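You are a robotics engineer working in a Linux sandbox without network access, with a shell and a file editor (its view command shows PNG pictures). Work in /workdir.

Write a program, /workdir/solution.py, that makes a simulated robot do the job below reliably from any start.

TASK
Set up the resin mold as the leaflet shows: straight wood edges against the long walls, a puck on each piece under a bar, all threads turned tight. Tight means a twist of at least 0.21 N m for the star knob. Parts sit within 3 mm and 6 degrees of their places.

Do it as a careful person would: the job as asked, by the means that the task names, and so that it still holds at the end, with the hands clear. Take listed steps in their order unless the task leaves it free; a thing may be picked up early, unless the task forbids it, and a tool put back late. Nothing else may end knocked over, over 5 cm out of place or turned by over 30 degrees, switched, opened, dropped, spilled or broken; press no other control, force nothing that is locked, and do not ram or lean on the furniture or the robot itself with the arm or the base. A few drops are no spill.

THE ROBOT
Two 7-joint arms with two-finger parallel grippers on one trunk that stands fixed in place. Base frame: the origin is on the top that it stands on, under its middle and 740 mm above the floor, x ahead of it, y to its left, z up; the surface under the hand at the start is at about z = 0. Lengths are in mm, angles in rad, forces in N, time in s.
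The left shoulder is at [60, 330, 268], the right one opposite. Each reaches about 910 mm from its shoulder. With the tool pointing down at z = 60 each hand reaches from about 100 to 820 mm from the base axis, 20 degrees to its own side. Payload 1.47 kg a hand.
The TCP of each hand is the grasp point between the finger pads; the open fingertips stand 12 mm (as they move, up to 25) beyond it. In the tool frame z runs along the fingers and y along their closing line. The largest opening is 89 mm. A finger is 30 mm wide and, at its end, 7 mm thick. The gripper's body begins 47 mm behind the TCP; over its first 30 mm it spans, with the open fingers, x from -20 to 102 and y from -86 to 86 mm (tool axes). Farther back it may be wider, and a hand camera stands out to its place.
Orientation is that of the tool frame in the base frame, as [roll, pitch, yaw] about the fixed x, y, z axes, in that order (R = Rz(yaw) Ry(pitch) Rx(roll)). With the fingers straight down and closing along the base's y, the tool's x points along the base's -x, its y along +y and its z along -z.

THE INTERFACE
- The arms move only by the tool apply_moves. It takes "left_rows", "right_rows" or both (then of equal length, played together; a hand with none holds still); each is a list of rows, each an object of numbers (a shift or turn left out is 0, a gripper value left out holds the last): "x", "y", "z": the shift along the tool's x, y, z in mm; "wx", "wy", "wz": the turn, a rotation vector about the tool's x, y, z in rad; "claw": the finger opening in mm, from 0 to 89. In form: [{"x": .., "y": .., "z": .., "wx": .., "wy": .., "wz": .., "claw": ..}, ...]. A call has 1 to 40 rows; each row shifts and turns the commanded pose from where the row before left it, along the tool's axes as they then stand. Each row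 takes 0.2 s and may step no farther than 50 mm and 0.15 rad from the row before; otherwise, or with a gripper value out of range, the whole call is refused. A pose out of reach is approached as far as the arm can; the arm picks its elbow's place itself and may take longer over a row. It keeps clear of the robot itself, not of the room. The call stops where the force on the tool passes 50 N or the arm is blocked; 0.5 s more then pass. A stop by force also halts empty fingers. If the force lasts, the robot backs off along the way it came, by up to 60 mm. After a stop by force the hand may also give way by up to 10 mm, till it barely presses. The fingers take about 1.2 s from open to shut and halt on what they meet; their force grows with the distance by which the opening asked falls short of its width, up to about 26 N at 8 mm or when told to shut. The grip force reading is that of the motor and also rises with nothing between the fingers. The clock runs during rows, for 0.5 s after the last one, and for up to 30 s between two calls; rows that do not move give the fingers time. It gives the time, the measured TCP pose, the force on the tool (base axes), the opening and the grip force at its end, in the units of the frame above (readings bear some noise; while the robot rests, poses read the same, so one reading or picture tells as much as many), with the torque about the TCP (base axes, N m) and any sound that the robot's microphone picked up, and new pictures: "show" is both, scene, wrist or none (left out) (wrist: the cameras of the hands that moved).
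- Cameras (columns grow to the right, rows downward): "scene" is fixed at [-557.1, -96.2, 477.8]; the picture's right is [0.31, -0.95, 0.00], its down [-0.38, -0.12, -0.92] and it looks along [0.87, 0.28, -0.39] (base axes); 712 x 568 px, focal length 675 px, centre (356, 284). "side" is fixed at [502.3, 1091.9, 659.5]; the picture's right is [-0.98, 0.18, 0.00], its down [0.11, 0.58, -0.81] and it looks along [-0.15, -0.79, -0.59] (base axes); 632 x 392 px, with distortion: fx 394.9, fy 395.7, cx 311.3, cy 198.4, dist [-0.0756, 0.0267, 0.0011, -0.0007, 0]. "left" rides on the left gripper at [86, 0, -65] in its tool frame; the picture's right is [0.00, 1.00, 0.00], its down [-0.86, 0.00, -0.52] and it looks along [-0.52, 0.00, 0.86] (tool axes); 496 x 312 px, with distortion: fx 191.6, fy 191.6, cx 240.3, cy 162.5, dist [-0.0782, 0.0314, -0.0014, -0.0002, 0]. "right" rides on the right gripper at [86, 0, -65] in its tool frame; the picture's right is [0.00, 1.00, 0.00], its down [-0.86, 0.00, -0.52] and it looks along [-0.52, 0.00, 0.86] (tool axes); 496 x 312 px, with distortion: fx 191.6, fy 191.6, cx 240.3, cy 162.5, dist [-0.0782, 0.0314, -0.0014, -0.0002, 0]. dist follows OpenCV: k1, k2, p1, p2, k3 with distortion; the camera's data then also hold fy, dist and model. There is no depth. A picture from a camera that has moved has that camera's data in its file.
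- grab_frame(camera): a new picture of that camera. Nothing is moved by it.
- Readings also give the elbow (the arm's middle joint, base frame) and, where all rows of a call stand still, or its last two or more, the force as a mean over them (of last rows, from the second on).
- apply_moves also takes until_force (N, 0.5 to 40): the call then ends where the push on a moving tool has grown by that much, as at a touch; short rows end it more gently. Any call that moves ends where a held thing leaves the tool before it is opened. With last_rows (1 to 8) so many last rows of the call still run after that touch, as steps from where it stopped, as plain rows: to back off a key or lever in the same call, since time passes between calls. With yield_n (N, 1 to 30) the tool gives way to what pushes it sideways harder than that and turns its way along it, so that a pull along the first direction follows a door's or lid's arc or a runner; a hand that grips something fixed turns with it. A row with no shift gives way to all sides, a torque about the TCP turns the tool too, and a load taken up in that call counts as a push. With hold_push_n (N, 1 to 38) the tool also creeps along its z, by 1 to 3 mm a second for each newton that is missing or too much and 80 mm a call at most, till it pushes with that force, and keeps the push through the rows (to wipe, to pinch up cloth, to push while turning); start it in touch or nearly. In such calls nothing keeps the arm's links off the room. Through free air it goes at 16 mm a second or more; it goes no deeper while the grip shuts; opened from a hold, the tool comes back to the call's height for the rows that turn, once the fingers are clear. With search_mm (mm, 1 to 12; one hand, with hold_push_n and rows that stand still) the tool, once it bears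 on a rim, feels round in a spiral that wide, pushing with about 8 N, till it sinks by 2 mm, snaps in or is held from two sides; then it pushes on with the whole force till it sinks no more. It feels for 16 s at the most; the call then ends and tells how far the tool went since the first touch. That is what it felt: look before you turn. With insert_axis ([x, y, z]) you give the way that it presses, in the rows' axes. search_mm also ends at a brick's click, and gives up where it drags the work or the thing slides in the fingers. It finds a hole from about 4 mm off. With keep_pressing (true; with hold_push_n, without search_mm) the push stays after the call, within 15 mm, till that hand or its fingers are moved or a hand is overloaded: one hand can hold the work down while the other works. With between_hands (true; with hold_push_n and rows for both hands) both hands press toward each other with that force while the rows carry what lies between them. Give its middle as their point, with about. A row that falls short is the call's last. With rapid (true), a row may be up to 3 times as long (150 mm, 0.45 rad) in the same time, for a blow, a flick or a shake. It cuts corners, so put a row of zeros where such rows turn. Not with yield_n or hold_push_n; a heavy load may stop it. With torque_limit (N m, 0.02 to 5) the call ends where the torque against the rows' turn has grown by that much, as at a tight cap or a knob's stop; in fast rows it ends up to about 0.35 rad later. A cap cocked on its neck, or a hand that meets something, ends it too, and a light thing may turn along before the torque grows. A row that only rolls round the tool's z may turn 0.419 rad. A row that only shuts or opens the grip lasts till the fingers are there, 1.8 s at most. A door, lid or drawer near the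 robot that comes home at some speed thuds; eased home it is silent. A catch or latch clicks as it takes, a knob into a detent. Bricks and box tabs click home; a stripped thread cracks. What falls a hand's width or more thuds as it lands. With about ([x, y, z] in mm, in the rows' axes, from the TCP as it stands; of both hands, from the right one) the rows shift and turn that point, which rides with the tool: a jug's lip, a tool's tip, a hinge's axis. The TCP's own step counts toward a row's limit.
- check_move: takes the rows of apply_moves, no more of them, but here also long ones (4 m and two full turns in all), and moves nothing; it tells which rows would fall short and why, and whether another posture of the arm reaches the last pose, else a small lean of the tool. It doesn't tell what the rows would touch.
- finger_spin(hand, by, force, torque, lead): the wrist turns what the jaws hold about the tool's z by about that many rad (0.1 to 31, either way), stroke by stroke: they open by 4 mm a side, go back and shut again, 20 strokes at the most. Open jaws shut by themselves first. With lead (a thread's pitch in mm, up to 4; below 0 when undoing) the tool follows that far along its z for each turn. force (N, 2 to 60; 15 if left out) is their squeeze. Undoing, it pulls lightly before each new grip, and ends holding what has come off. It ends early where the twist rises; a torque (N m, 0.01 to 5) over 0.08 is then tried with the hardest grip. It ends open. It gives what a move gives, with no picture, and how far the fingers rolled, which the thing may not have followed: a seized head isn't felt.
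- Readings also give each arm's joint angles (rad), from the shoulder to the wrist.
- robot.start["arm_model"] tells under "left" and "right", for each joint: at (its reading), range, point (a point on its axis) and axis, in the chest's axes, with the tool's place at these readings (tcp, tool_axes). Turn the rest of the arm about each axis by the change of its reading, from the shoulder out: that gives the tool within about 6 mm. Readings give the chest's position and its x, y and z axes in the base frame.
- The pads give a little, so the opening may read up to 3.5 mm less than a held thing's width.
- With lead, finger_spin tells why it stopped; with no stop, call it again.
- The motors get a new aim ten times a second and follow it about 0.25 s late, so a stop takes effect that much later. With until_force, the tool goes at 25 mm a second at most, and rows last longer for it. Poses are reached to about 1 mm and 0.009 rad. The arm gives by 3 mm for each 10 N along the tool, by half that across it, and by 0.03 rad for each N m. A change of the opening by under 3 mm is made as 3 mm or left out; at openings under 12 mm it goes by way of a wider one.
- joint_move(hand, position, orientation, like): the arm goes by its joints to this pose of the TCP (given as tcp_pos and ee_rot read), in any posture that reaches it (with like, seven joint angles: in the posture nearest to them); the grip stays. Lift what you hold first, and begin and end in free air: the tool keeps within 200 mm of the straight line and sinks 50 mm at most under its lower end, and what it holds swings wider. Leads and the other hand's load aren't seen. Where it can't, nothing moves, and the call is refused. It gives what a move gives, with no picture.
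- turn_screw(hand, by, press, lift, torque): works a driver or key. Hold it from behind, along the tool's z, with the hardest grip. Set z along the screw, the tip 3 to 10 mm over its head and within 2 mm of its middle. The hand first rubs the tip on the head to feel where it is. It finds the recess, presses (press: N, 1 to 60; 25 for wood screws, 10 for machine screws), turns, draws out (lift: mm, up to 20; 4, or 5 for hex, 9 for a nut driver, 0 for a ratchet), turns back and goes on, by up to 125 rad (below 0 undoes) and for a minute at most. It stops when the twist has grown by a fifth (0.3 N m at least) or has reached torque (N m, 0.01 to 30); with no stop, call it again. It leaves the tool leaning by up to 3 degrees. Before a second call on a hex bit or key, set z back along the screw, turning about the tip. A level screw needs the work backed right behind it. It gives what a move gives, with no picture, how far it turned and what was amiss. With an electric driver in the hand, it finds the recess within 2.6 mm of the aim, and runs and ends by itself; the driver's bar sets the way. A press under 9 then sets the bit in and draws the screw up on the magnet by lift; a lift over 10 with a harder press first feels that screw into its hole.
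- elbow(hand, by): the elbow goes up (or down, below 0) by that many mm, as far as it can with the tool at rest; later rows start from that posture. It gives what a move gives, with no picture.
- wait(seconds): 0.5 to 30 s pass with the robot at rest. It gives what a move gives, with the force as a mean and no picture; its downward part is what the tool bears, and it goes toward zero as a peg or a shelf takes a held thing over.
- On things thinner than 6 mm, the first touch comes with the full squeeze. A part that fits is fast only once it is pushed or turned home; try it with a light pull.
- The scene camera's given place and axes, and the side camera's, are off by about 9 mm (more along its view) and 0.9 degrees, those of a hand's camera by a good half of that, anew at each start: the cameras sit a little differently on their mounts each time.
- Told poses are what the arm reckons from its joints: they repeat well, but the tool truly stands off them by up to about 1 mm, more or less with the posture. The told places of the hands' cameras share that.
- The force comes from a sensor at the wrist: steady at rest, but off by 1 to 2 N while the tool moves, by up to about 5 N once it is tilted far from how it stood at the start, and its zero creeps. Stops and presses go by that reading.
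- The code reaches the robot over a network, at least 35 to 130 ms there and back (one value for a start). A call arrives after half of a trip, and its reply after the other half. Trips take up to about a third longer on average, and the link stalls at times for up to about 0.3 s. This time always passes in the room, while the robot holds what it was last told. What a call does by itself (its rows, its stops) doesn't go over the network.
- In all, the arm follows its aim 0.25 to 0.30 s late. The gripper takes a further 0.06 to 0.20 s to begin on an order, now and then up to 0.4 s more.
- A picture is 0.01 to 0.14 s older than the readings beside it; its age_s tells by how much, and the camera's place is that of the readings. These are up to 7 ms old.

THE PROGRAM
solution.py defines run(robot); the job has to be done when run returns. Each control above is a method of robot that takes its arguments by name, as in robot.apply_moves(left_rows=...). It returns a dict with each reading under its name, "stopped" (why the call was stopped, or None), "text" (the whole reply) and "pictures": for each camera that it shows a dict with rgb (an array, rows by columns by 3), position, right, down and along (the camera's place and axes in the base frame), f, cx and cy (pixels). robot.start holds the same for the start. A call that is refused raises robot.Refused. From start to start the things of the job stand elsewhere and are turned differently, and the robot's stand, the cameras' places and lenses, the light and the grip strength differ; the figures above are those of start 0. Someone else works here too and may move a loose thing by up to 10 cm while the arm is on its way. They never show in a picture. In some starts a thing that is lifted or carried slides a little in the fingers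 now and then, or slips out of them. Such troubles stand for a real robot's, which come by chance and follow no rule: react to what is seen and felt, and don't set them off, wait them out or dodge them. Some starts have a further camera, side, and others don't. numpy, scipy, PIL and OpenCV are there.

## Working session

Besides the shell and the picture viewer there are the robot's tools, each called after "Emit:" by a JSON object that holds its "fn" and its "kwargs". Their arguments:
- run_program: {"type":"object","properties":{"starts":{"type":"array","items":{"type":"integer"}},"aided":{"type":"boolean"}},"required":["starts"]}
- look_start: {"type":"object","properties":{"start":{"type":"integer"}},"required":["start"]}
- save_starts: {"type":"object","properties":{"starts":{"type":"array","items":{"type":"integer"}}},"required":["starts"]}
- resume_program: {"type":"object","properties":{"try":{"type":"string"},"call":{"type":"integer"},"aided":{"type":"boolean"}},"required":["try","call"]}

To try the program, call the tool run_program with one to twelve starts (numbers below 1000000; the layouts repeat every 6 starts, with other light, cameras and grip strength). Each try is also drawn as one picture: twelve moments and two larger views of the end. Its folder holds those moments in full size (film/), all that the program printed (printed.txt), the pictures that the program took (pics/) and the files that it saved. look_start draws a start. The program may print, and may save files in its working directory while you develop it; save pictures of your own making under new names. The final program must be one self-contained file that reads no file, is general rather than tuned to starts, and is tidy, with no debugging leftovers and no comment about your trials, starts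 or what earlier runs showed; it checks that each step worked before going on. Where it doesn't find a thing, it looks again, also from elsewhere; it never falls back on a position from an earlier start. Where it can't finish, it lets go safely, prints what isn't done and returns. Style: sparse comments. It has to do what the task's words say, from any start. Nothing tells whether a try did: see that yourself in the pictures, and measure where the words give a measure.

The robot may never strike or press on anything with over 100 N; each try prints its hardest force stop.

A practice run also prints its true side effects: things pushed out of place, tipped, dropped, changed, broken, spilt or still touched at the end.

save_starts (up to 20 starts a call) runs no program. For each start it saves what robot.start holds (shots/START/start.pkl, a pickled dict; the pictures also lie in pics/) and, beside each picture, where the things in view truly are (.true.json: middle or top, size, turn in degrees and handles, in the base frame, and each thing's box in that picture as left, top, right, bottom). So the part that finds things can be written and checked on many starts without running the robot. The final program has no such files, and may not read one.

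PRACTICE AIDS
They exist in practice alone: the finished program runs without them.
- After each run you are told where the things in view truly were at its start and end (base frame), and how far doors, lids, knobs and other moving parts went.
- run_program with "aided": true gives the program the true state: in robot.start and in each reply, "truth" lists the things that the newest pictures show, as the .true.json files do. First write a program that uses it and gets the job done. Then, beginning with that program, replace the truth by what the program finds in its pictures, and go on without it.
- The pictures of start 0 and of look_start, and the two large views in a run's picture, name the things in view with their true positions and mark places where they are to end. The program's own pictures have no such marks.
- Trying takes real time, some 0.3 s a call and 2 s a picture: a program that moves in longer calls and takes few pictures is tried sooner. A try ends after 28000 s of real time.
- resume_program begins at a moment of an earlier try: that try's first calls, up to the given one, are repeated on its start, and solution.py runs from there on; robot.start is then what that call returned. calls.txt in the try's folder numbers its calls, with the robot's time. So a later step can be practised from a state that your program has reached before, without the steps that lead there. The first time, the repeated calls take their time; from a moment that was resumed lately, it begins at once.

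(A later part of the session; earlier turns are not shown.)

Emit:
{"fn": "run_program", "kwargs": {"starts": [113,114,115,116,117,118]}}

```text
start 113: the program ran to its end; ended at 1299 s after 588 calls; force stops 0; side effects: none; picture: runs/047_start113/film.png
truly, at the start (base frame, mm): mold base middle [380.0, 162.0, 40.0], turned -133.0 degrees; long wall middle [518.0, 485.0, 20.0], turned -118.0 degrees; long wall middle [581.0, 412.0, 20.0], turned -137.0 degrees; cross wall middle [567.0, 301.0, 20.0], turned -37.0 degrees; cross wall middle [579.0, 166.0, 20.0], turned -57.0 degrees; cross wall middle [694.0, 309.0, 20.0], turned -62.0 degrees; walnut piece middle [81.0, 147.0, 12.0], turned -117.0 degrees; red puck middle [161.0, -155.0, 8.0], turned -140.0 degrees; walnut piece middle [146.0, 39.0, 12.0], turned -147.0 degrees; red puck middle [96.0, -212.0, 8.0], turned -113.0 degrees; maple piece middle [224.0, 13.0, 12.0], turned -142.0 degrees; red puck middle [263.0, -261.0, 8.0], turned -102.0 degrees; maple piece middle [77.0, -117.0, 12.0], turned -120.0 degrees; red puck middle [206.0, -283.0, 8.0], turned -113.0 degrees; clamp bar middle [242.0, -68.0, 5.0], turned -37.0 degrees; clamp bar middle [346.0, -83.0, 5.0], turned -50.0 degrees
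truly, at the end (base frame, mm): mold base middle [380.0, 163.0, 40.0], turned -133.0 degrees; long wall middle [429.0, 117.0, 35.0], turned 47.0 degrees; long wall middle [331.0, 209.0, 35.0], turned -133.0 degrees; cross wall middle [380.0, 163.0, 35.0], turned -133.0 degrees; cross wall middle [457.0, 245.0, 35.0], turned -133.0 degrees; cross wall middle [303.0, 81.0, 35.0], turned -133.0 degrees; walnut piece middle [314.0, 147.0, 27.0], turned -133.0 degrees; red puck middle [371.0, 95.0, 47.0], turned 177.0 degrees; walnut piece middle [391.0, 229.0, 27.0], turned -133.0 degrees; red puck middle [313.0, 149.0, 47.0], turned 84.0 degrees; maple piece middle [368.0, 96.0, 27.0], turned 47.0 degrees; red puck middle [447.0, 177.0, 47.0], turned -115.0 degrees; maple piece middle [445.0, 178.0, 27.0], turned 47.0 degrees; red puck middle [390.0, 231.0, 47.0], turned -156.0 degrees; clamp bar middle [419.0, 203.0, 60.0], turned -134.0 degrees; clamp bar middle [341.0, 122.0, 60.0], turned 46.0 degrees
The mold is set up.

start 114: the program ran to its end; ended at 1588 s after 664 calls; force stops 0; side effects: none; picture: runs/047_start114/film.png
truly, at the start (base frame, mm): mold base middle [388.0, 201.0, 40.0], turned -129.0 degrees; long wall middle [524.0, 534.0, 20.0], turned -112.0 degrees; long wall middle [573.0, 452.0, 20.0], turned -135.0 degrees; cross wall middle [576.0, 360.0, 20.0], turned -60.0 degrees; cross wall middle [615.0, 318.0, 20.0], turned -57.0 degrees; cross wall middle [772.0, 396.0, 20.0], turned -14.0 degrees; walnut piece middle [139.0, 281.0, 12.0], turned -133.0 degrees; red puck middle [289.0, -127.0, 8.0], turned -123.0 degrees; walnut piece middle [80.0, 147.0, 12.0], turned -121.0 degrees; red puck middle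 [46.0, -141.0, 8.0], turned -111.0 degrees; maple piece middle [186.0, 60.0, 12.0], turned -142.0 degrees; red puck middle [228.0, -180.0, 8.0], turned -121.0 degrees; maple piece middle [89.0, -43.0, 12.0], turned -138.0 degrees; red puck middle [306.0, -202.0, 8.0], turned -142.0 degrees; clamp bar middle [237.0, -8.0, 5.0], turned -51.0 degrees; clamp bar middle [273.0, -42.0, 5.0], turned -45.0 degrees
truly, at the end (base frame, mm): mold base middle [389.0, 201.0, 40.0], turned -129.0 degrees; long wall middle [442.0, 159.0, 35.0], turned 52.0 degrees; long wall middle [336.0, 244.0, 35.0], turned -129.0 degrees; cross wall middle [459.0, 289.0, 35.0], turned -128.0 degrees; cross wall middle [389.0, 201.0, 35.0], turned -128.0 degrees; cross wall middle [319.0, 113.0, 35.0], turned -128.0 degrees; walnut piece middle [395.0, 268.0, 27.0], turned -129.0 degrees; red puck middle [393.0, 270.0, 47.0], turned 111.0 degrees; walnut piece middle [325.0, 180.0, 27.0], turned -129.0 degrees; red puck middle [387.0, 133.0, 47.0], turned 5.0 degrees; maple piece middle [383.0, 134.0, 27.0], turned 52.0 degrees; red puck middle [455.0, 221.0, 47.0], turned -68.0 degrees; maple piece middle [453.0, 222.0, 27.0], turned 52.0 degrees; red puck middle [322.0, 183.0, 47.0], turned -64.0 degrees; clamp bar middle [424.0, 245.0, 60.0], turned -129.0 degrees; clamp bar middle [355.0, 157.0, 60.0], turned 52.0 degrees
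Trying again: the puck is not where it was
The mold is set up.

start 115: the program ran to its end; ended at 1712 s after 777 calls; force stops 0; side effects: none; picture: runs/047_start115/film.png
truly, at the start (base frame, mm): mold base middle [384.0, 144.0, 40.0], turned -139.0 degrees; long wall middle [470.0, 461.0, 20.0], turned -103.0 degrees; long wall middle [576.0, 396.0, 20.0], turned -131.0 degrees; cross wall middle [567.0, 288.0, 20.0], turned -31.0 degrees; cross wall middle [611.0, 233.0, 20.0], turned -38.0 degrees; cross wall middle [765.0, 348.0, 20.0], turned -21.0 degrees; walnut piece middle [92.0, 153.0, 12.0], turned -150.0 degrees; red puck middle [253.0, -223.0, 8.0], turned -141.0 degrees; walnut piece middle [143.0, 53.0, 12.0], turned -167.0 degrees; red puck middle [114.0, -189.0, 8.0], turned -150.0 degrees; maple piece middle [200.0, -10.0, 12.0], turned -134.0 degrees; red puck middle [328.0, -230.0, 8.0], turned -121.0 degrees; maple piece middle [69.0, -112.0, 12.0], turned -131.0 degrees; red puck middle [136.0, -280.0, 8.0], turned -151.0 degrees; clamp bar middle [227.0, -69.0, 5.0], turned -45.0 degrees; clamp bar middle [262.0, -118.0, 5.0], turned -47.0 degrees
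truly, at the end (base frame, mm): mold base middle [384.0, 145.0, 40.0], turned -139.0 degrees; long wall middle [339.0, 196.0, 35.0], turned -139.0 degrees; long wall middle [428.0, 93.0, 35.0], turned 41.0 degrees; cross wall middle [384.0, 144.0, 35.0], turned -139.0 degrees; cross wall middle [298.0, 71.0, 35.0], turned -139.0 degrees; cross wall middle [468.0, 219.0, 35.0], turned -139.0 degrees; walnut piece middle [316.0, 135.0, 27.0], turned -139.0 degrees; red puck middle [367.0, 78.0, 47.0], turned -73.0 degrees; walnut piece middle [401.0, 209.0, 27.0], turned -139.0 degrees; red puck middle [452.0, 151.0, 47.0], turned -140.0 degrees; maple piece middle [449.0, 153.0, 27.0], turned 41.0 degrees; red puck middle [400.0, 212.0, 47.0], turned 33.0 degrees; maple piece middle [365.0, 79.0, 27.0], turned 41.0 degrees; red puck middle [315.0, 137.0, 47.0], turned 129.0 degrees; clamp bar middle [427.0, 181.0, 60.0], turned 41.0 degrees; clamp bar middle [342.0, 108.0, 60.0], turned 41.0 degrees
Trying again: the cross wall has turned in the fingers
Trying again: the maple piece is not where it was
Trying again: the maple piece slipped out
The mold is set up.

start 116: the program ran to its end; ended at 1840 s after 831 calls; force stops 0; side effects: none; picture: runs/047_start116/film.png
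truly, at the start (base frame, mm): mold base middle [371.0, 217.0, 40.0], turned -137.0 degrees; long wall middle [525.0, 508.0, 20.0], turned -150.0 degrees; long wall middle [598.0, 484.0, 20.0], turned -134.0 degrees; cross wall middle [554.0, 381.0, 20.0], turned -46.0 degrees; cross wall middle [629.0, 331.0, 20.0], turned -54.0 degrees; cross wall middle [706.0, 505.0, 20.0], turned -49.0 degrees; walnut piece middle [137.0, 189.0, 12.0], turned -133.0 degrees; red puck middle [297.0, -109.0, 8.0], turned -169.0 degrees; walnut piece middle [33.0, 186.0, 12.0], turned -120.0 degrees; red puck middle [106.0, -127.0, 8.0], turned -166.0 degrees; maple piece middle [187.0, 61.0, 12.0], turned -134.0 degrees; red puck middle [272.0, -153.0, 8.0], turned -133.0 degrees; maple piece middle [83.0, -69.0, 12.0], turned -132.0 degrees; red puck middle [189.0, -144.0, 8.0], turned -160.0 degrees; clamp bar middle [247.0, -8.0, 5.0], turned -47.0 degrees; clamp bar middle [273.0, -42.0, 5.0], turned -45.0 degrees
truly, at the end (base frame, mm): mold base middle [370.0, 216.0, 40.0], turned -138.0 degrees; long wall middle [324.0, 266.0, 35.0], turned -138.0 degrees; long wall middle [415.0, 166.0, 35.0], turned 43.0 degrees; cross wall middle [452.0, 292.0, 35.0], turned 43.0 degrees; cross wall middle [370.0, 215.0, 35.0], turned 43.0 degrees; cross wall middle [288.0, 140.0, 35.0], turned -138.0 degrees; walnut piece middle [304.0, 205.0, 27.0], turned -138.0 degrees; red puck middle [302.0, 208.0, 47.0], turned -7.0 degrees; walnut piece middle [385.0, 280.0, 27.0], turned -138.0 degrees; red puck middle [438.0, 224.0, 47.0], turned -3.0 degrees; maple piece middle [353.0, 150.0, 27.0], turned 43.0 degrees; red puck middle [356.0, 148.0, 47.0], turned 60.0 degrees;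 maple piece middle [435.0, 226.0, 27.0], turned 43.0 degrees; red puck middle [385.0, 284.0, 47.0], turned 33.0 degrees; clamp bar middle [411.0, 253.0, 60.0], turned 43.0 degrees; clamp bar middle [328.0, 178.0, 60.0], turned 43.0 degrees
Trying again: the walnut piece has turned in the fingers
Trying again: the walnut piece has turned in the fingers
Trying again: the walnut piece has turned in the fingers
Trying again: the walnut piece has turned in the fingers
The mold is set up.

start 117: the program ran to its end; ended at 1343 s after 558 calls; force stops 0; side effects: none; picture: runs/047_start117/film.png
truly, at the start (base frame, mm): mold base middle [440.0, -156.0, 40.0], turned -40.0 degrees; long wall middle [119.0, -5.0, 20.0], turned -50.0 degrees; long wall middle [159.0, 48.0, 20.0], turned -49.0 degrees; cross wall middle [271.0, 5.0, 20.0], turned 45.0 degrees; cross wall middle [267.0, 59.0, 20.0], turned 42.0 degrees; cross wall middle [159.0, 116.0, 20.0], turned 50.0 degrees; walnut piece middle [432.0, -466.0, 12.0], turned -46.0 degrees; red puck middle [804.0, -346.0, 8.0], turned -61.0 degrees; walnut piece middle [616.0, -542.0, 12.0], turned -7.0 degrees; red puck middle [785.0, -500.0, 8.0], turned -17.0 degrees; maple piece middle [563.0, -375.0, 12.0], turned -45.0 degrees; red puck middle [730.0, -431.0, 8.0], turned -10.0 degrees; maple piece middle [664.0, -462.0, 12.0], turned -49.0 degrees; red puck middle [868.0, -420.0, 8.0], turned -33.0 degrees; clamp bar middle [647.0, -344.0, 5.0], turned 35.0 degrees; clamp bar middle [691.0, -285.0, 5.0], turned 48.0 degrees
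truly, at the end (base frame, mm): mold base middle [441.0, -156.0, 40.0], turned -40.0 degrees; long wall middle [397.0, -208.0, 35.0], turned -41.0 degrees; long wall middle [485.0, -104.0, 35.0], turned 140.0 degrees; cross wall middle [526.0, -230.0, 35.0], turned -40.0 degrees; cross wall middle [441.0, -156.0, 35.0], turned -41.0 degrees; cross wall middle [356.0, -84.0, 35.0], turned 140.0 degrees; walnut piece middle [375.0, -148.0, 27.0], turned -41.0 degrees; red puck middle [510.0, -163.0, 47.0], turned -11.0 degrees; walnut piece middle [460.0, -221.0, 27.0], turned -41.0 degrees; red puck middle [458.0, -222.0, 47.0], turned -147.0 degrees; maple piece middle [508.0, -164.0, 27.0], turned 140.0 degrees; red puck middle [425.0, -89.0, 47.0], turned 70.0 degrees; maple piece middle [423.0, -92.0, 27.0], turned 140.0 degrees; red puck middle [373.0, -150.0, 47.0], turned -163.0 degrees; clamp bar middle [399.0, -120.0, 60.0], turned 140.0 degrees; clamp bar middle [484.0, -192.0, 60.0], turned 140.0 degrees
The mold is set up.

start 118: the program ran to its end; ended at 1538 s after 637 calls; force stops 0; side effects: none; picture: runs/047_start118/film.png
truly, at the start (base frame, mm): mold base middle [374.0, 197.0, 40.0], turned -134.0 degrees; long wall middle [498.0, 518.0, 20.0], turned -154.0 degrees; long wall middle [590.0, 477.0, 20.0], turned -133.0 degrees; cross wall middle [556.0, 374.0, 20.0], turned -43.0 degrees; cross wall middle [655.0, 332.0, 20.0], turned -60.0 degrees; cross wall middle [744.0, 455.0, 20.0], turned -61.0 degrees; walnut piece middle [143.0, 178.0, 12.0], turned -155.0 degrees; red puck middle [203.0, -180.0, 8.0], turned -119.0 degrees; walnut piece middle [24.0, 116.0, 12.0], turned -137.0 degrees; red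 puck middle [26.0, -94.0, 8.0], turned -157.0 degrees; maple piece middle [213.0, 59.0, 12.0], turned -134.0 degrees; red puck middle [324.0, -125.0, 8.0], turned -111.0 degrees; maple piece middle [101.0, -29.0, 12.0], turned -133.0 degrees; red puck middle [77.0, -146.0, 8.0], turned -106.0 degrees; clamp bar middle [229.0, -12.0, 5.0], turned -36.0 degrees; clamp bar middle [280.0, -64.0, 5.0], turned -44.0 degrees
truly, at the end (base frame, mm): mold base middle [374.0, 196.0, 40.0], turned -134.0 degrees; long wall middle [325.0, 243.0, 35.0], turned -134.0 degrees; long wall middle [422.0, 148.0, 35.0], turned 46.0 degrees; cross wall middle [452.0, 276.0, 35.0], turned -134.0 degrees; cross wall middle [374.0, 195.0, 35.0], turned -135.0 degrees; cross wall middle [295.0, 116.0, 35.0], turned -134.0 degrees; walnut piece middle [308.0, 182.0, 27.0], turned -134.0 degrees; red puck middle [384.0, 264.0, 47.0], turned 47.0 degrees; walnut piece middle [386.0, 262.0, 27.0], turned -135.0 degrees; red puck middle [306.0, 184.0, 47.0], turned -171.0 degrees; maple piece middle [361.0, 129.0, 27.0], turned 46.0 degrees; red puck middle [442.0, 207.0, 47.0], turned -125.0 degrees; maple piece middle [439.0, 209.0, 27.0], turned 46.0 degrees; red puck middle [364.0, 127.0, 47.0], turned -91.0 degrees; clamp bar middle [413.0, 236.0, 60.0], turned 46.0 degrees; clamp bar middle [335.0, 156.0, 60.0], turned -135.0 degrees
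Trying again: the maple piece is not where it was
The mold is set up.
```

```bash
cd /workdir; cat > dev/ends47.txt <<'E'
113 380 163 -133 L 429 117 47 331 209 -133 C 380 163 -133 457 245 -133 303 81 -133 W 314 147 -133 391 229 -133 M 368 96 47 445 178 47 P 371 95 313 149 447 177 390 231 B 419 203 -134 341 122 46
114 389 201 -128.6 L 442 159 52 336 244 -129 C 459 289 -128 389 201 -128 319 113 -128 W 395 268 -129 325 180 -129 M 383 134 52 453 222 52 P 393 270 387 133 455 221 322 183 B 424 245 -129 355 157 52
115 384 145 -139 L 339 196 -139 428 93 41 C 384 144 -139 298 71 -139 468 219 -139 W 316 135 -139 401 209 -139 M 449 153 41 365 79 41 P 367 78 452 151 400 212 315 137 B 427 181 41 342 108 41
116 370 216 -137.6 L 324 266 -138 415 166 43 C 452 292 43 370 215 43 288 140 -138 W 304 205 -138 385 280 -138 M 353 150 43 435 226 43 P 302 208 438 224 356 148 385 284 B 411 253 43 328 178 43
117 441 -156 -40.4 L 397 -208 -41 485 -104 140 C 526 -230 -40 441 -156 -41 356 -84 140 W 375 -148 -41 460 -221 -41 M 508 -164 140 423 -92 140 P 510 -163 458 -222 425 -89 373 -150 B 399 -120 140 484 -192 140
118 374 196 -134 L 325 243 -134 422 148 46 C 452 276 -134 374 195 -135 295 116 -134 W 308 182 -134 386 262 -135 M 361 129 46 439 209 46 P 384 264 306 184 442 207 364 127 B 413 236 46 335 156 -135
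E
cat dev/ends47.txt >> dev/ends.txt; python tools/chk2.py < dev/ends47.txt; python tools/chk3.py < dev/ends47.txt | head -6
```

```text
113 15 L 1.0 C 0.7 W 0.8 M 0.9 P 1.0 B 0.8 | [ 0.4 -0.6] [ 0.8 -0.4] [-0.5  0.5] [-0.3 -1. ] [-0.   0.7] [-0.5 -0.1]
114 15 L 0.5 C 0.7 W 0.7 M 0.7 P 1.5 B 0.8 | [ 0.  -0.5] [ 0.5 -0.5] [-0.2  0.1] [-0.5 -0.8] [ 0.1 -1.3] [-1.3  0.7]
115 15 L 0.4 C 1.2 W 1.6 M 1.7 P 1.2 B 0.9 | [ 1.2 -1.2] [ 1.2 -0.2] [-0.4 -0.3] [ 0.3 -0.2] [1.  0.7] [ 0.3 -0.7]
116 15 L 0.9 C 0.8 W 1.5 M 1.4 P 1.4 B 0.7 | [ 1.1 -0.9] [ 0.9 -0.4] [-1.4  0.1] [0.2 0.1] [-0.8 -0.2] [0.1 0.6]
117 15 L 0.6 C 1.1 W 0.8 M 0.7 P 1.0 B 0.6 | [ 0.5 -0.5] [-0.1 -0. ] [0.1 0.4] [0.  0.6] [-0.5  0.9] [ 0.7 -0.5]
118 15 L 0.4 C 0.8 W 0.2 M 1.0 P 1.1 B 0.4 | [ 1.  -0.2] [0.7 0.1] [ 0.1 -0.4] [0.3 0.9] [-0.1 -0.2] [0.  1.1]
('B', (-56, 0)) [0.1 0.3] [0.3 0.4]
('B', (56, 0)) [-0.1  0.1] [0.3 0.5]
('C', (-112, 0)) [-0.2 -0.4] [0.3 0.3]
('C', (0, 0)) [0.2 0.3] [0.3 0.4]
('C', (112, 0)) [ 0.4 -0.3] [0.5 0.5]
('L', (0, -68)) [-0.  0.] [0.3 0.3]
('L', (0, 68)) [ 0.1 -0.4] [0.4 0.4]
('M', (-56, 37.5)) [ 0.7 -0.6] [0.4 0.3]
('M', (56, 37.5)) [ 0.7 -0.3] [0.4 0.2]
('P', (-56, -40)) [-0.4  0.1] [0.5 0.3]
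('P', (-56, 40)) [ 0.  -0.1] [0.3 0.7]
('P', (56, -40)) [-0.1  0.1] [0.6 0.7]
('P', (56, 40)) [-0.1  0.2] [0.6 0.7]
('W', (-56, -37.5)) [0.5 0.3] [0.4 0.3]
('W', (56, -37.5)) [0.5 0.4] [0.6 0.2]
113 W -0.6 -0.4 M -0.3 -0.5
114 W 0.7 0.7 M 0.1 0.1
115 W 0.3 0.5 M 1.1 0.2
116 W 0.5 0.9 M 0.1 -0.3
117 W 0.8 0.5 M 0.6 0.2
118 W -0.2 0.0 M 0.0 -0.2
```

View /workdir/runs/047_start116/film.png

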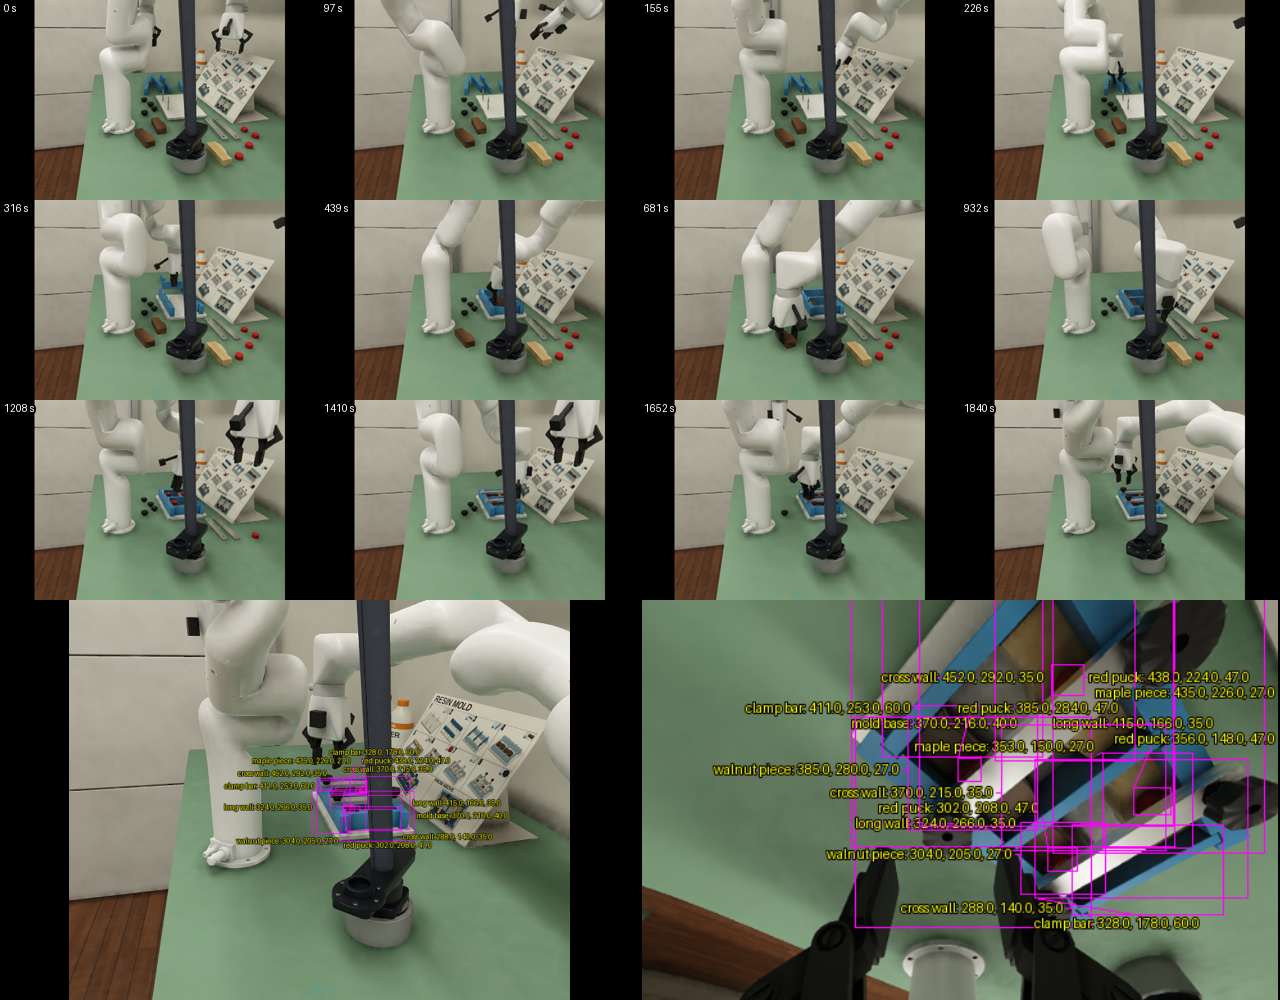

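```bash
cd /workdir; grep -n "turned in the fingers" -B40 -A12 src/m6_job.py | sed -n 1,170p
```

```text
589-
590-    def place_of(self, kind, slot):
591-        """Where a slot is now; cross walls and wood go by the long walls."""
592-        T = self.world.base @ slot
593-        if kind not in (CROSS, *WOOD):
594-            return T
595-        ends = [apply(p.pose @ inv(p.slot), np.array([slot[0, 3], p.slot[1, 3], 0]))
596-                for p in self.world.parts if p.kind is LONG]
597-        left, right = sorted(apply(inv(self.world.base), np.array(ends)).tolist(), key=lambda p: -p[1])
598-        x, y, _ = np.add(left, right) / 2
599-        return self.world.base @ at(x, y, 0, (right[0] - left[0]) / 136) @ at(-slot[0, 3]) @ slot
600-
601-    def set_down(self, arm, grasp, stop):
602-        """Sets the held part down where the stop says, off the mold's slots."""
603-        part = arm.held
604-        self.go(arm, stop.track)
605-        self.measure_held(arm, arm.look())
606-        T = stop.pose @ inv(arm.in_hand)
607-        with arm.at_risk(stop.track[0]):
608-            if not arm.reaches(raised(T, 12), T):
609-                raise Trouble(f"the {arm.name} hand does not get down with the {part.kind.name}")
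610-            arm.move(raised(T, 16), size=5, until_force=6)
611-            if self.lower(arm, T) > 25:
612-                raise Trouble(f"something is in the way of the {part.kind.name}")
613-        part.pose, arm.held = stop.pose, None
614-        arm.claw(grasp.opening)
615-        self.confirm(part, self.step_back(arm, part))
616-
617-    def fit(self, arm, grasp, stop):
618-        """Lowers the held part into its slot; where it does not go in, feels round for the place."""
619-        part, slot = arm.held, stop.thing
620-        kind, offset = part.kind, inv(self.world.base @ slot) @ stop.pose
621-        entry, screwing = ENTRY[kind] - stop.pose[2, 3], kind is KNOB
622-        postures = [*stop.track, *(sweep(stop.track[-1]) if screwing else ())]
623-        self.go(arm, postures)
624-        matches = []
625-        for attempt, nudge in enumerate([(0, 0), (0, 0), *circle(1.2, 6), *circle(2.2, 8)]):
626-            view = arm.look()
627-            matches.append(self.measure_held(arm, view))
628-            if attempt > 1 and kind.ways and matches[-1] < 0.6 * matches[1]:
629:                raise Trouble(f"the {kind.name} has turned in the fingers")
630-            if not self.measure_mold(view) and not attempt:
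631-                self.find_mold(arm)
632-                self.go(arm, postures)
633-            goal = self.place_of(kind, slot) @ offset
634-            T = goal @ at(*nudge) @ inv(arm.in_hand)
635-            log("off", between(raised(T, arm.pose[2, 3] - T[2, 3]), arm.pose))
636-            with arm.at_risk(stop.track[0]):
637-                if not attempt and not arm.reaches(raised(T, entry + 12), T):
638-                    raise Trouble(f"the {arm.name} hand does not get down with the {kind.name}")
639-            arm.move(raised(T, entry + 12), raised(T, entry + 4), size=(5, 2), until_force=6)
640-            if attempt:
641-                T = self.dip(arm, T, entry) if kind in WOOD else T
```

```bash
cd /workdir; ls runs/047_start116; cat runs/047_start116/printed.txt; awk 'NR>=150 && NR<=345' runs/047_start116/calls.txt | cut -c1-130 | head -5; cat tools/sheet.py; cat dev/poses.py
```

```text
calls.txt
film
film.png
pics
printed.txt
solution.py
Trying again: the walnut piece has turned in the fingers
Trying again: the walnut piece has turned in the fingers
Trying again: the walnut piece has turned in the fingers
Trying again: the walnut piece has turned in the fingers
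The mold is set up.
150 393.2 s apply_moves
151 394.1 s apply_moves
152 396.2 s apply_moves
153 401.5 s apply_moves
154 402.8 s apply_moves
import sys,glob,cv2,numpy as np
# sheet.py RUN cols scale n1 n2 a:b -> view/a.png from a plain run's pics/
d=glob.glob(f'/workdir/runs/{sys.argv[1]}*')[0]; cols,sc=int(sys.argv[2]),float(sys.argv[3])
F={int(f.split('/')[-1].split('_')[0]):f for f in glob.glob(d+'/pics/*_left.png')+glob.glob(d+'/pics/*_right.png')}
N=[]
for a in sys.argv[4:]:
    lo,hi=(list(map(int,a.split(':')))*2)[:2]; N+=[n for n in sorted(F) if lo<=n<=hi]
ims=[]
for n in N:
    im=cv2.resize(cv2.imread(F[n]),None,fx=sc,fy=sc,interpolation=cv2.INTER_CUBIC if sc>1 else cv2.INTER_AREA); cv2.putText(im,F[n].split('/')[-1][:-4],(4,14),0,.5,(0,255,255),1); ims.append(im)
ims+=[0*ims[0]]*(-len(ims)%cols)
cv2.imwrite('/workdir/view/a.png',np.vstack([np.hstack(ims[i:i+cols]) for i in range(0,len(ims),cols)]))
import json,glob,sys,numpy as np
from sol import *
d=glob.glob('/workdir/runs/'+sys.argv[1]+'*')[0]; lo,hi=map(int,sys.argv[2:4])
for f in sorted(glob.glob(d+'/pics/*_[lr]*.json')):
    n=int(f.split('/')[-1][:3]); j=json.load(open(f))
    if lo<n<hi:
        R=np.c_[j['right'],j['down'],j['along']]; T=frame(R,j['position'])@inv(CAMERA)
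        print(f.split('/')[-1][:5],*T[:3,3].round().astype(int).tolist(),round(np.degrees(yaw_of(T))),end=' | ')
L=[l.split() for l in open(d+'/calls.txt')]
print(); print([(a[0],round(float(a[1])-float(b[1])),a[3]) for a,b in zip(L[1:],L) if float(a[1])-float(b[1])>14 and a[3]!='finger_spin'])
```

```bash
cd /workdir; sed -n 641,790p src/m6_job.py; cd dev; python poses.py 047_start116 60 220
```

```text
                T = self.dip(arm, T, entry) if kind in WOOD else T
                if self.lower(arm, raised(T, THREAD * screwing)) < (3.5 if screwing else 10):
                    break
                arm.glide(raised(arm.aim, T[2, 3] + entry + 12 - arm.aim[2, 3]), size=8)
        else:
            raise Trouble(f"the {kind.name} did not go in")
        part.pose, part.slot, arm.held = goal, slot, None
        if screwing:
            self.tighten(arm)
        else:
            arm.claw(grasp.width + 5)
        self.inspect(arm, part, kind not in WOOD)

    def dip(self, arm, T, entry):
        """Dips held wood between the cross walls, and shifts it away from an end that catches and tips up.

        Returns the tool pose to go down to.
        """
        kind, goal = arm.held.kind, T @ arm.in_hand
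        for _ in range(3):
            arm.move(raised(T, entry - 5), size=1.5, until_force=5)
            view = arm.look()
            pads, expected = view.tool @ at(z=reach_of_tips(arm.opening) - 6), view.tool @ arm.in_hand
            fits = [fit_pose([view], kind, pads @ frame(ry(tip)) @ inv(pads) @ expected,
                             [0.7, 0.3, 0.7, 0, 0.04, 0.004], (6, 3, 2), "all", pads) for tip in (0, -0.1, 0.1)]
            seen = max(fits, key=lambda f: f[1])[0]
            pitch = between(expected, seen)[4]
            log("dip", np.array([pitch]), *[x for f in fits for x in (between(expected, f[0]), f[1])])
            if abs(pitch) < 0.03:
                break
            arm.in_hand, goal = inv(view.tool) @ seen, goal @ at(1.2 * np.sign(pitch))
            T = goal @ inv(arm.in_hand)
            arm.move(raised(arm.aim, 12), raised(T, entry + 4), size=(5, 2), until_force=6)
        return T

    def step_back(self, arm, part):
        """Rises from a part that was let go, and looks at it."""
        arm.glide(raised(arm.aim, 10), raised(arm.aim, clearing(part.kind, part.pose, arm.aim)), size=(5, 25))
        return arm.look()

    def inspect(self, arm, part, finished):
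        """Measures whether a part that was let go on the mold sits where it should."""
        kind, view = part.kind, self.step_back(arm, part)
        self.measure_mold(view)
        place, turns = self.place_of(kind, part.slot), bool(kind.ways)
        guess = place if finished else part.pose
        T, count = fit_pose([view], kind, guess, [2, 2, 0, 0, 0, 0.03 * turns], (6, 3, 2))
        high = between(guess, fit_pose([view], kind, guess, [1, 1, 3, 0, 0.03, 0.03 * turns], (6, 3, 2), "all")[0])
        off = between(place, T)
        log("free z", high)
        log("left at", off, count, np.array(shares(view, kind, T)))
        part.sure = kind is KNOB or borne_out(view, kind, T, count)
        if not part.sure:
            raise Trouble(f"the {kind.name} is not where it was left")
        # Studs and grooves set the place of the rest, provided that they are down.
        aside = norm(off[:2]) if kind is PUCK else off[1] if kind in WOOD else 0
        # Wood looks raised where a cross wall hides its end.
        proud = high[2] + abs(high[4]) * kind.half[0] / 2 - (4 if kind in WOOD else 1.5)
        error = max(aside, proud) - 0.4 * part.misfits
        part.done = finished and error < 1.8
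        part.pose = place if part.done else T
        if finished and not part.done:
            part.misfits += 1
            log("misfit", error)
            if kind not in (KNOB, *WOOD):
                part.slot = None

    def lower(self, arm, T):
        """Goes down as long as a light push gets it further; tells how far above T it ends."""
        for force in (5, 8, 10):
            drop = arm.aim[2, 3] - T[2, 3]
            marks = [max(drop - 8, 6), 6, -6] if drop > 6 else [-6]
            arm.move(*[raised(arm.aim, h - drop) for h in marks], size=(1.2, 4, 1.5)[-len(marks):], until_force=force)
            left = arm.pose[2, 3] - T[2, 3]
            log("left", left)
            if left < 2 or left > drop - 0.6 or (left < 10 and force > 5):
                break
        return left

    def finish(self, part):
        """Presses a piece of wood against its wall, or takes hold of a knob again to tighten it."""
        kind, mold = part.kind, [p for p in self.world.parts if p.slot is not None]
        place = self.place_of(kind, part.slot)
        options = [(cost + (arm is not self.active), arm, grip, self.stop(arm, kind, grip, place, OPEN, part, mold))
                   for arm in self.arms for cost, grip in finishing_grips(kind)]
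        options = [(cost + stop.cost, arm, grip, stop) for cost, arm, grip, stop in options if stop]
        if not options:
            raise Trouble(f"no hand gets to the {kind.name} on the mold")
        arm, grip, stop = min(options, key=lambda o: o[0])[1:]
        postures = [*stop.track, *(sweep(stop.track[-1]) if kind is KNOB else ())]
        self.go(arm, postures)
        arm.claw(OPEN if kind in WOOD else 45)
        if not self.measure_mold(arm.look()):
            self.find_mold(arm)
            self.go(arm, postures)
        place = self.place_of(kind, part.slot)
        T = place @ grip
        with arm.at_risk(stop.track[0]):
            if kind is KNOB:
                self.retighten(arm, T)
            else:
                part.sure = False
                self.pinch(arm, T, between(place, part.pose)[1] * place[:3, 1], kind)
        self.inspect(arm, part, True)

    def pinch(self, arm, T, gap, kind):
        """Sets one finger behind a piece of wood and one outside its wall, and shuts the gap between the two."""
        span = breadth(kind, GRIPS[kind][0])[1] + 2 * LONG.half[1]
        start = at(*unit(gap) * max(0, norm(gap) + 3 - (OPEN - span) / 2)) @ T
        arm.glide(raised(start, 55))
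        arm.glide(start, size=4, until_force=6)
        arm.move(T, size=2, until_force=10)
        arm.claw(0)
        log("pinch", arm.opening - span)
        if not -4.5 < arm.opening - span < 1.5:
            raise Trouble(f"the {kind.name} does not lie against its wall")
        arm.claw(span + 6)

    def retighten(self, arm, T):
        arm.glide(raised(T, 30))
        arm.glide(T, size=4, until_force=6)
        arm.read(arm.call("finger_spin", hand=arm.name, by=-2, lead=-1.0))
        arm.claw(0)
        self.tighten(arm)

    def tighten(self, arm):
        """Runs the knob down in long strokes of the wrist, then turns it tight."""
        step, way = np.pi / 8, arm.chain.sign[6]
        for _ in range(int(2.5 * THREAD)):
            count = int((2.5 - way * arm.q[6]) / step)
            if count > 0 and arm.rows([{"wz": step}] * count, torque_limit=0.1)["stopped"]:
                break
            count = int((2.5 + way * arm.q[6]) / step) // 2 * 2
            arm.rows([{"claw": 40.0}, {"z": count / 16}] + [{"wz": -step}] * count + [{"claw": 0.0}, {}])
            log("stroke", arm.pose[:3, 3], arm.q[6], arm.opening)
        for torque in TORQUES:
            reply = arm.read(arm.call("finger_spin", hand=arm.name, by=12, torque=torque, lead=1.0))
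            log("spin", arm.pose[:3, 3], reply["stopped"], reply.get("fingers rolled"))
            if "torque asked" in str(reply["stopped"]):
                return
        raise Trouble("the star knob did not get tight")

    def advance(self, kind, slots):
        """Moves one part of the kind onward; those that lie astray come first."""
        parts = [p for p in self.world.parts if p.kind is kind and not p.done]
        for part in parts:
            if not part.sure:
                self.retrieve(part, slots)
            if part.slot is not None:
                return self.finish(part)
062_l 151 -57 191 -150 | 064_l 293 -84 191 -90 | 068_l 597 485 148 -134 | 072_l 597 484 79 -134 | 079_l 416 167 148 43 | 082_l 417 165 126 43 | 088_l 416 166 147 42 | 092_l 524 509 148 31 | 096_l 525 508 79 31 | 102_l 324 266 147 42 | 105_l 326 266 126 43 | 110_l 326 266 133 43 | 117_l 325 265 147 43 | 121_l 553 380 148 44 | 125_l 553 380 79 44 | 130_l 453 292 147 132 | 134_l 454 292 101 133 | 139_l 453 291 147 133 | 143_l 628 332 148 36 | 147_l 629 330 79 36 | 152_l 371 216 148 133 | 156_l 371 217 102 133 | 162_l 371 217 146 133 | 166_l 706 506 147 41 | 170_l 706 504 79 41 | 175_l 288 141 148 -47 | 179_l 288 140 101 -47 | 184_l 288 140 146 -47 | 189_r 125 176 142 47 | 193_r 125 176 74 47 | 199_r 305 179 142 43 | 202_r 305 181 97 43 | 206_r 304 180 88 43 | 209_r 305 180 87 43 | 213_r 304 181 143 42 | 217_r 289 207 133 43 | 
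[('8', 24, 'joint_move'), ('11', 21, 'joint_move'), ('14', 28, 'joint_move'), ('21', 14, 'joint_move')]
```

```bash
cd /workdir; cd dev; python poses.py 047_start116 210 470; cd ..; grep -n "def measure_held" -A32 src/m6_job.py
```

```text
213_r 304 181 143 42 | 217_r 289 207 133 43 | 225_r 290 206 134 43 | 233_r 24 170 140 -120 | 237_r 23 172 70 -120 | 245_r 389 258 139 -138 | 248_r 389 256 94 -137 | 252_r 388 256 85 -138 | 255_r 387 256 86 -138 | 258_r 388 256 83 -137 | 264_r 387 256 102 -137 | 271_r 24 171 139 -120 | 277_r 20 164 139 -120 | 282_r 373 187 241 90 | 286_r 49 148 191 150 | 288_r 21 165 139 -120 | 292_r 20 164 70 -120 | 298_r 386 257 139 -137 | 301_r 387 254 94 -137 | 305_r 387 255 84 -137 | 308_r 386 255 87 -137 | 311_r 387 255 84 -137 | 316_r 386 254 102 -137 | 320_r 21 165 139 -120 | 327_r 23 168 138 -120 | 333_r 371 186 241 90 | 336_r 52 153 191 150 | 339_r 22 166 140 -120 | 343_r 21 165 70 -119 | 351_r 385 256 140 -137 | 354_r 386 254 94 -137 | 357_r 387 255 85 -137 | 360_r 387 255 86 -138 | 363_r 386 255 84 -137 | 370_r 386 254 101 -137 | 374_r 22 166 139 -120 | 380_r 24 171 137 -120 | 386_r 371 185 241 90 | 390_r 53 155 191 150 | 393_r 23 169 139 -119 | 397_r 23 169 70 -119 | 404_r 385 256 139 -137 | 407_r 387 255 94 -137 | 410_r 387 255 84 -137 | 413_r 386 255 87 -137 | 417_r 387 255 85 -137 | 423_r 387 254 101 -138 | 428_r 24 168 139 -119 | 434_r 26 173 138 -119 | 441_r 370 185 241 90 | 444_r 55 157 191 150 | 448_r 26 171 139 -119 | 452_r 26 170 70 -119 | 459_r 385 256 139 -137 | 462_r 386 255 94 -137 | 466_r 387 255 85 -137 | 
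[('8', 24, 'joint_move'), ('11', 21, 'joint_move'), ('14', 28, 'joint_move'), ('21', 14, 'joint_move')]
547:    def measure_held(self, arm, view):
548-        """Corrects the held part's pose in the hand: slightly, unless the picture shows that it slid.
549-
550-        Returns the count of matching points.
551-        """
552-        kind, expected = arm.held.kind, view.tool @ arm.in_hand
553-        turns = np.r_[1, 1, 1, np.full(3, bool(kind.ways))]
554-        axes = expected if abs(arm.in_hand[1, 2]) < 0.7 else expected @ frame(kind.rest(Y)[:3, :3], kind.centre)
555-        firm, loose = turns * [0.5, 0.4, 0.3, 0.002, 0.002, 0.004], turns * [3, 0.5, 3, 0.004, 0.05, 0.008]
556-        T, count = fit_pose([view], kind, expected, firm, (3, 2, 2), "all", axes)
557-        slid, more = fit_pose([view], kind, expected, loose, (12, 6, 3, 2), "all", axes)
558-        log("held", between(expected, T), count, between(expected, slid), more)
559-        moved = more > 1.3 * count + 3 and (kind.ways or norm(between(expected, slid)) > 2)
560-        arm.in_hand = inv(view.tool) @ (slid if moved else T)
561-        return max(count, more)
562-
563-    def measure_mold(self, view, guesses=()):
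564-        """Refits the base and the walls and bars that sit loosely on it, also from guesses at a new place.
565-
566-        Tells whether the picture bears the result out.
567-        """
568-        world = self.world
569-        walls = [p for p in world.parts if p.kind in (LONG, CROSS, BAR) and p.slot is not None]
570-
571-        def fit(base, slack, reaches):
572-            def model(y):
573-                T = base @ twist(y[:6])
574-                poses = [T @ p.slot @ at(dx, dy, 0, turn) for p, (dx, dy, turn) in zip(walls, y[6:].reshape(-1, 3))]
575-                return [(view, view.pose, pose) for pose in (T, *poses)]
576-
577-            sigma = [slack, slack, 0.5, 0.001, 0.001, 0.01 * slack] + [0.4, 0.4, 0.005] * len(walls)
578-            return (base, *robust_fit(model, len(sigma), [BASE] + [p.kind for p in walls], sigma, reaches, "top"))
579-
```

```bash
cd /workdir; python tools/sheet.py 047_start116 3 1.2 237:264 459:478; cd dev; python poses.py 047_start116 455 520
```

```text
459_r 385 256 139 -137 | 462_r 386 255 94 -137 | 466_r 387 255 85 -137 | 470_r 386 254 139 -137 | 475_l 370 280 134 43 | 482_l 372 281 133 43 | 486_l 173 49 143 46 | 491_l 174 49 74 46 | 496_l 356 176 143 -137 | 499_l 354 177 97 -137 | 502_l 355 176 88 -137 | 506_l 355 176 142 -137 | 509_l 370 149 134 -137 | 517_l 370 150 135 -137 | 
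[('8', 24, 'joint_move'), ('11', 21, 'joint_move'), ('14', 28, 'joint_move'), ('21', 14, 'joint_move')]
```

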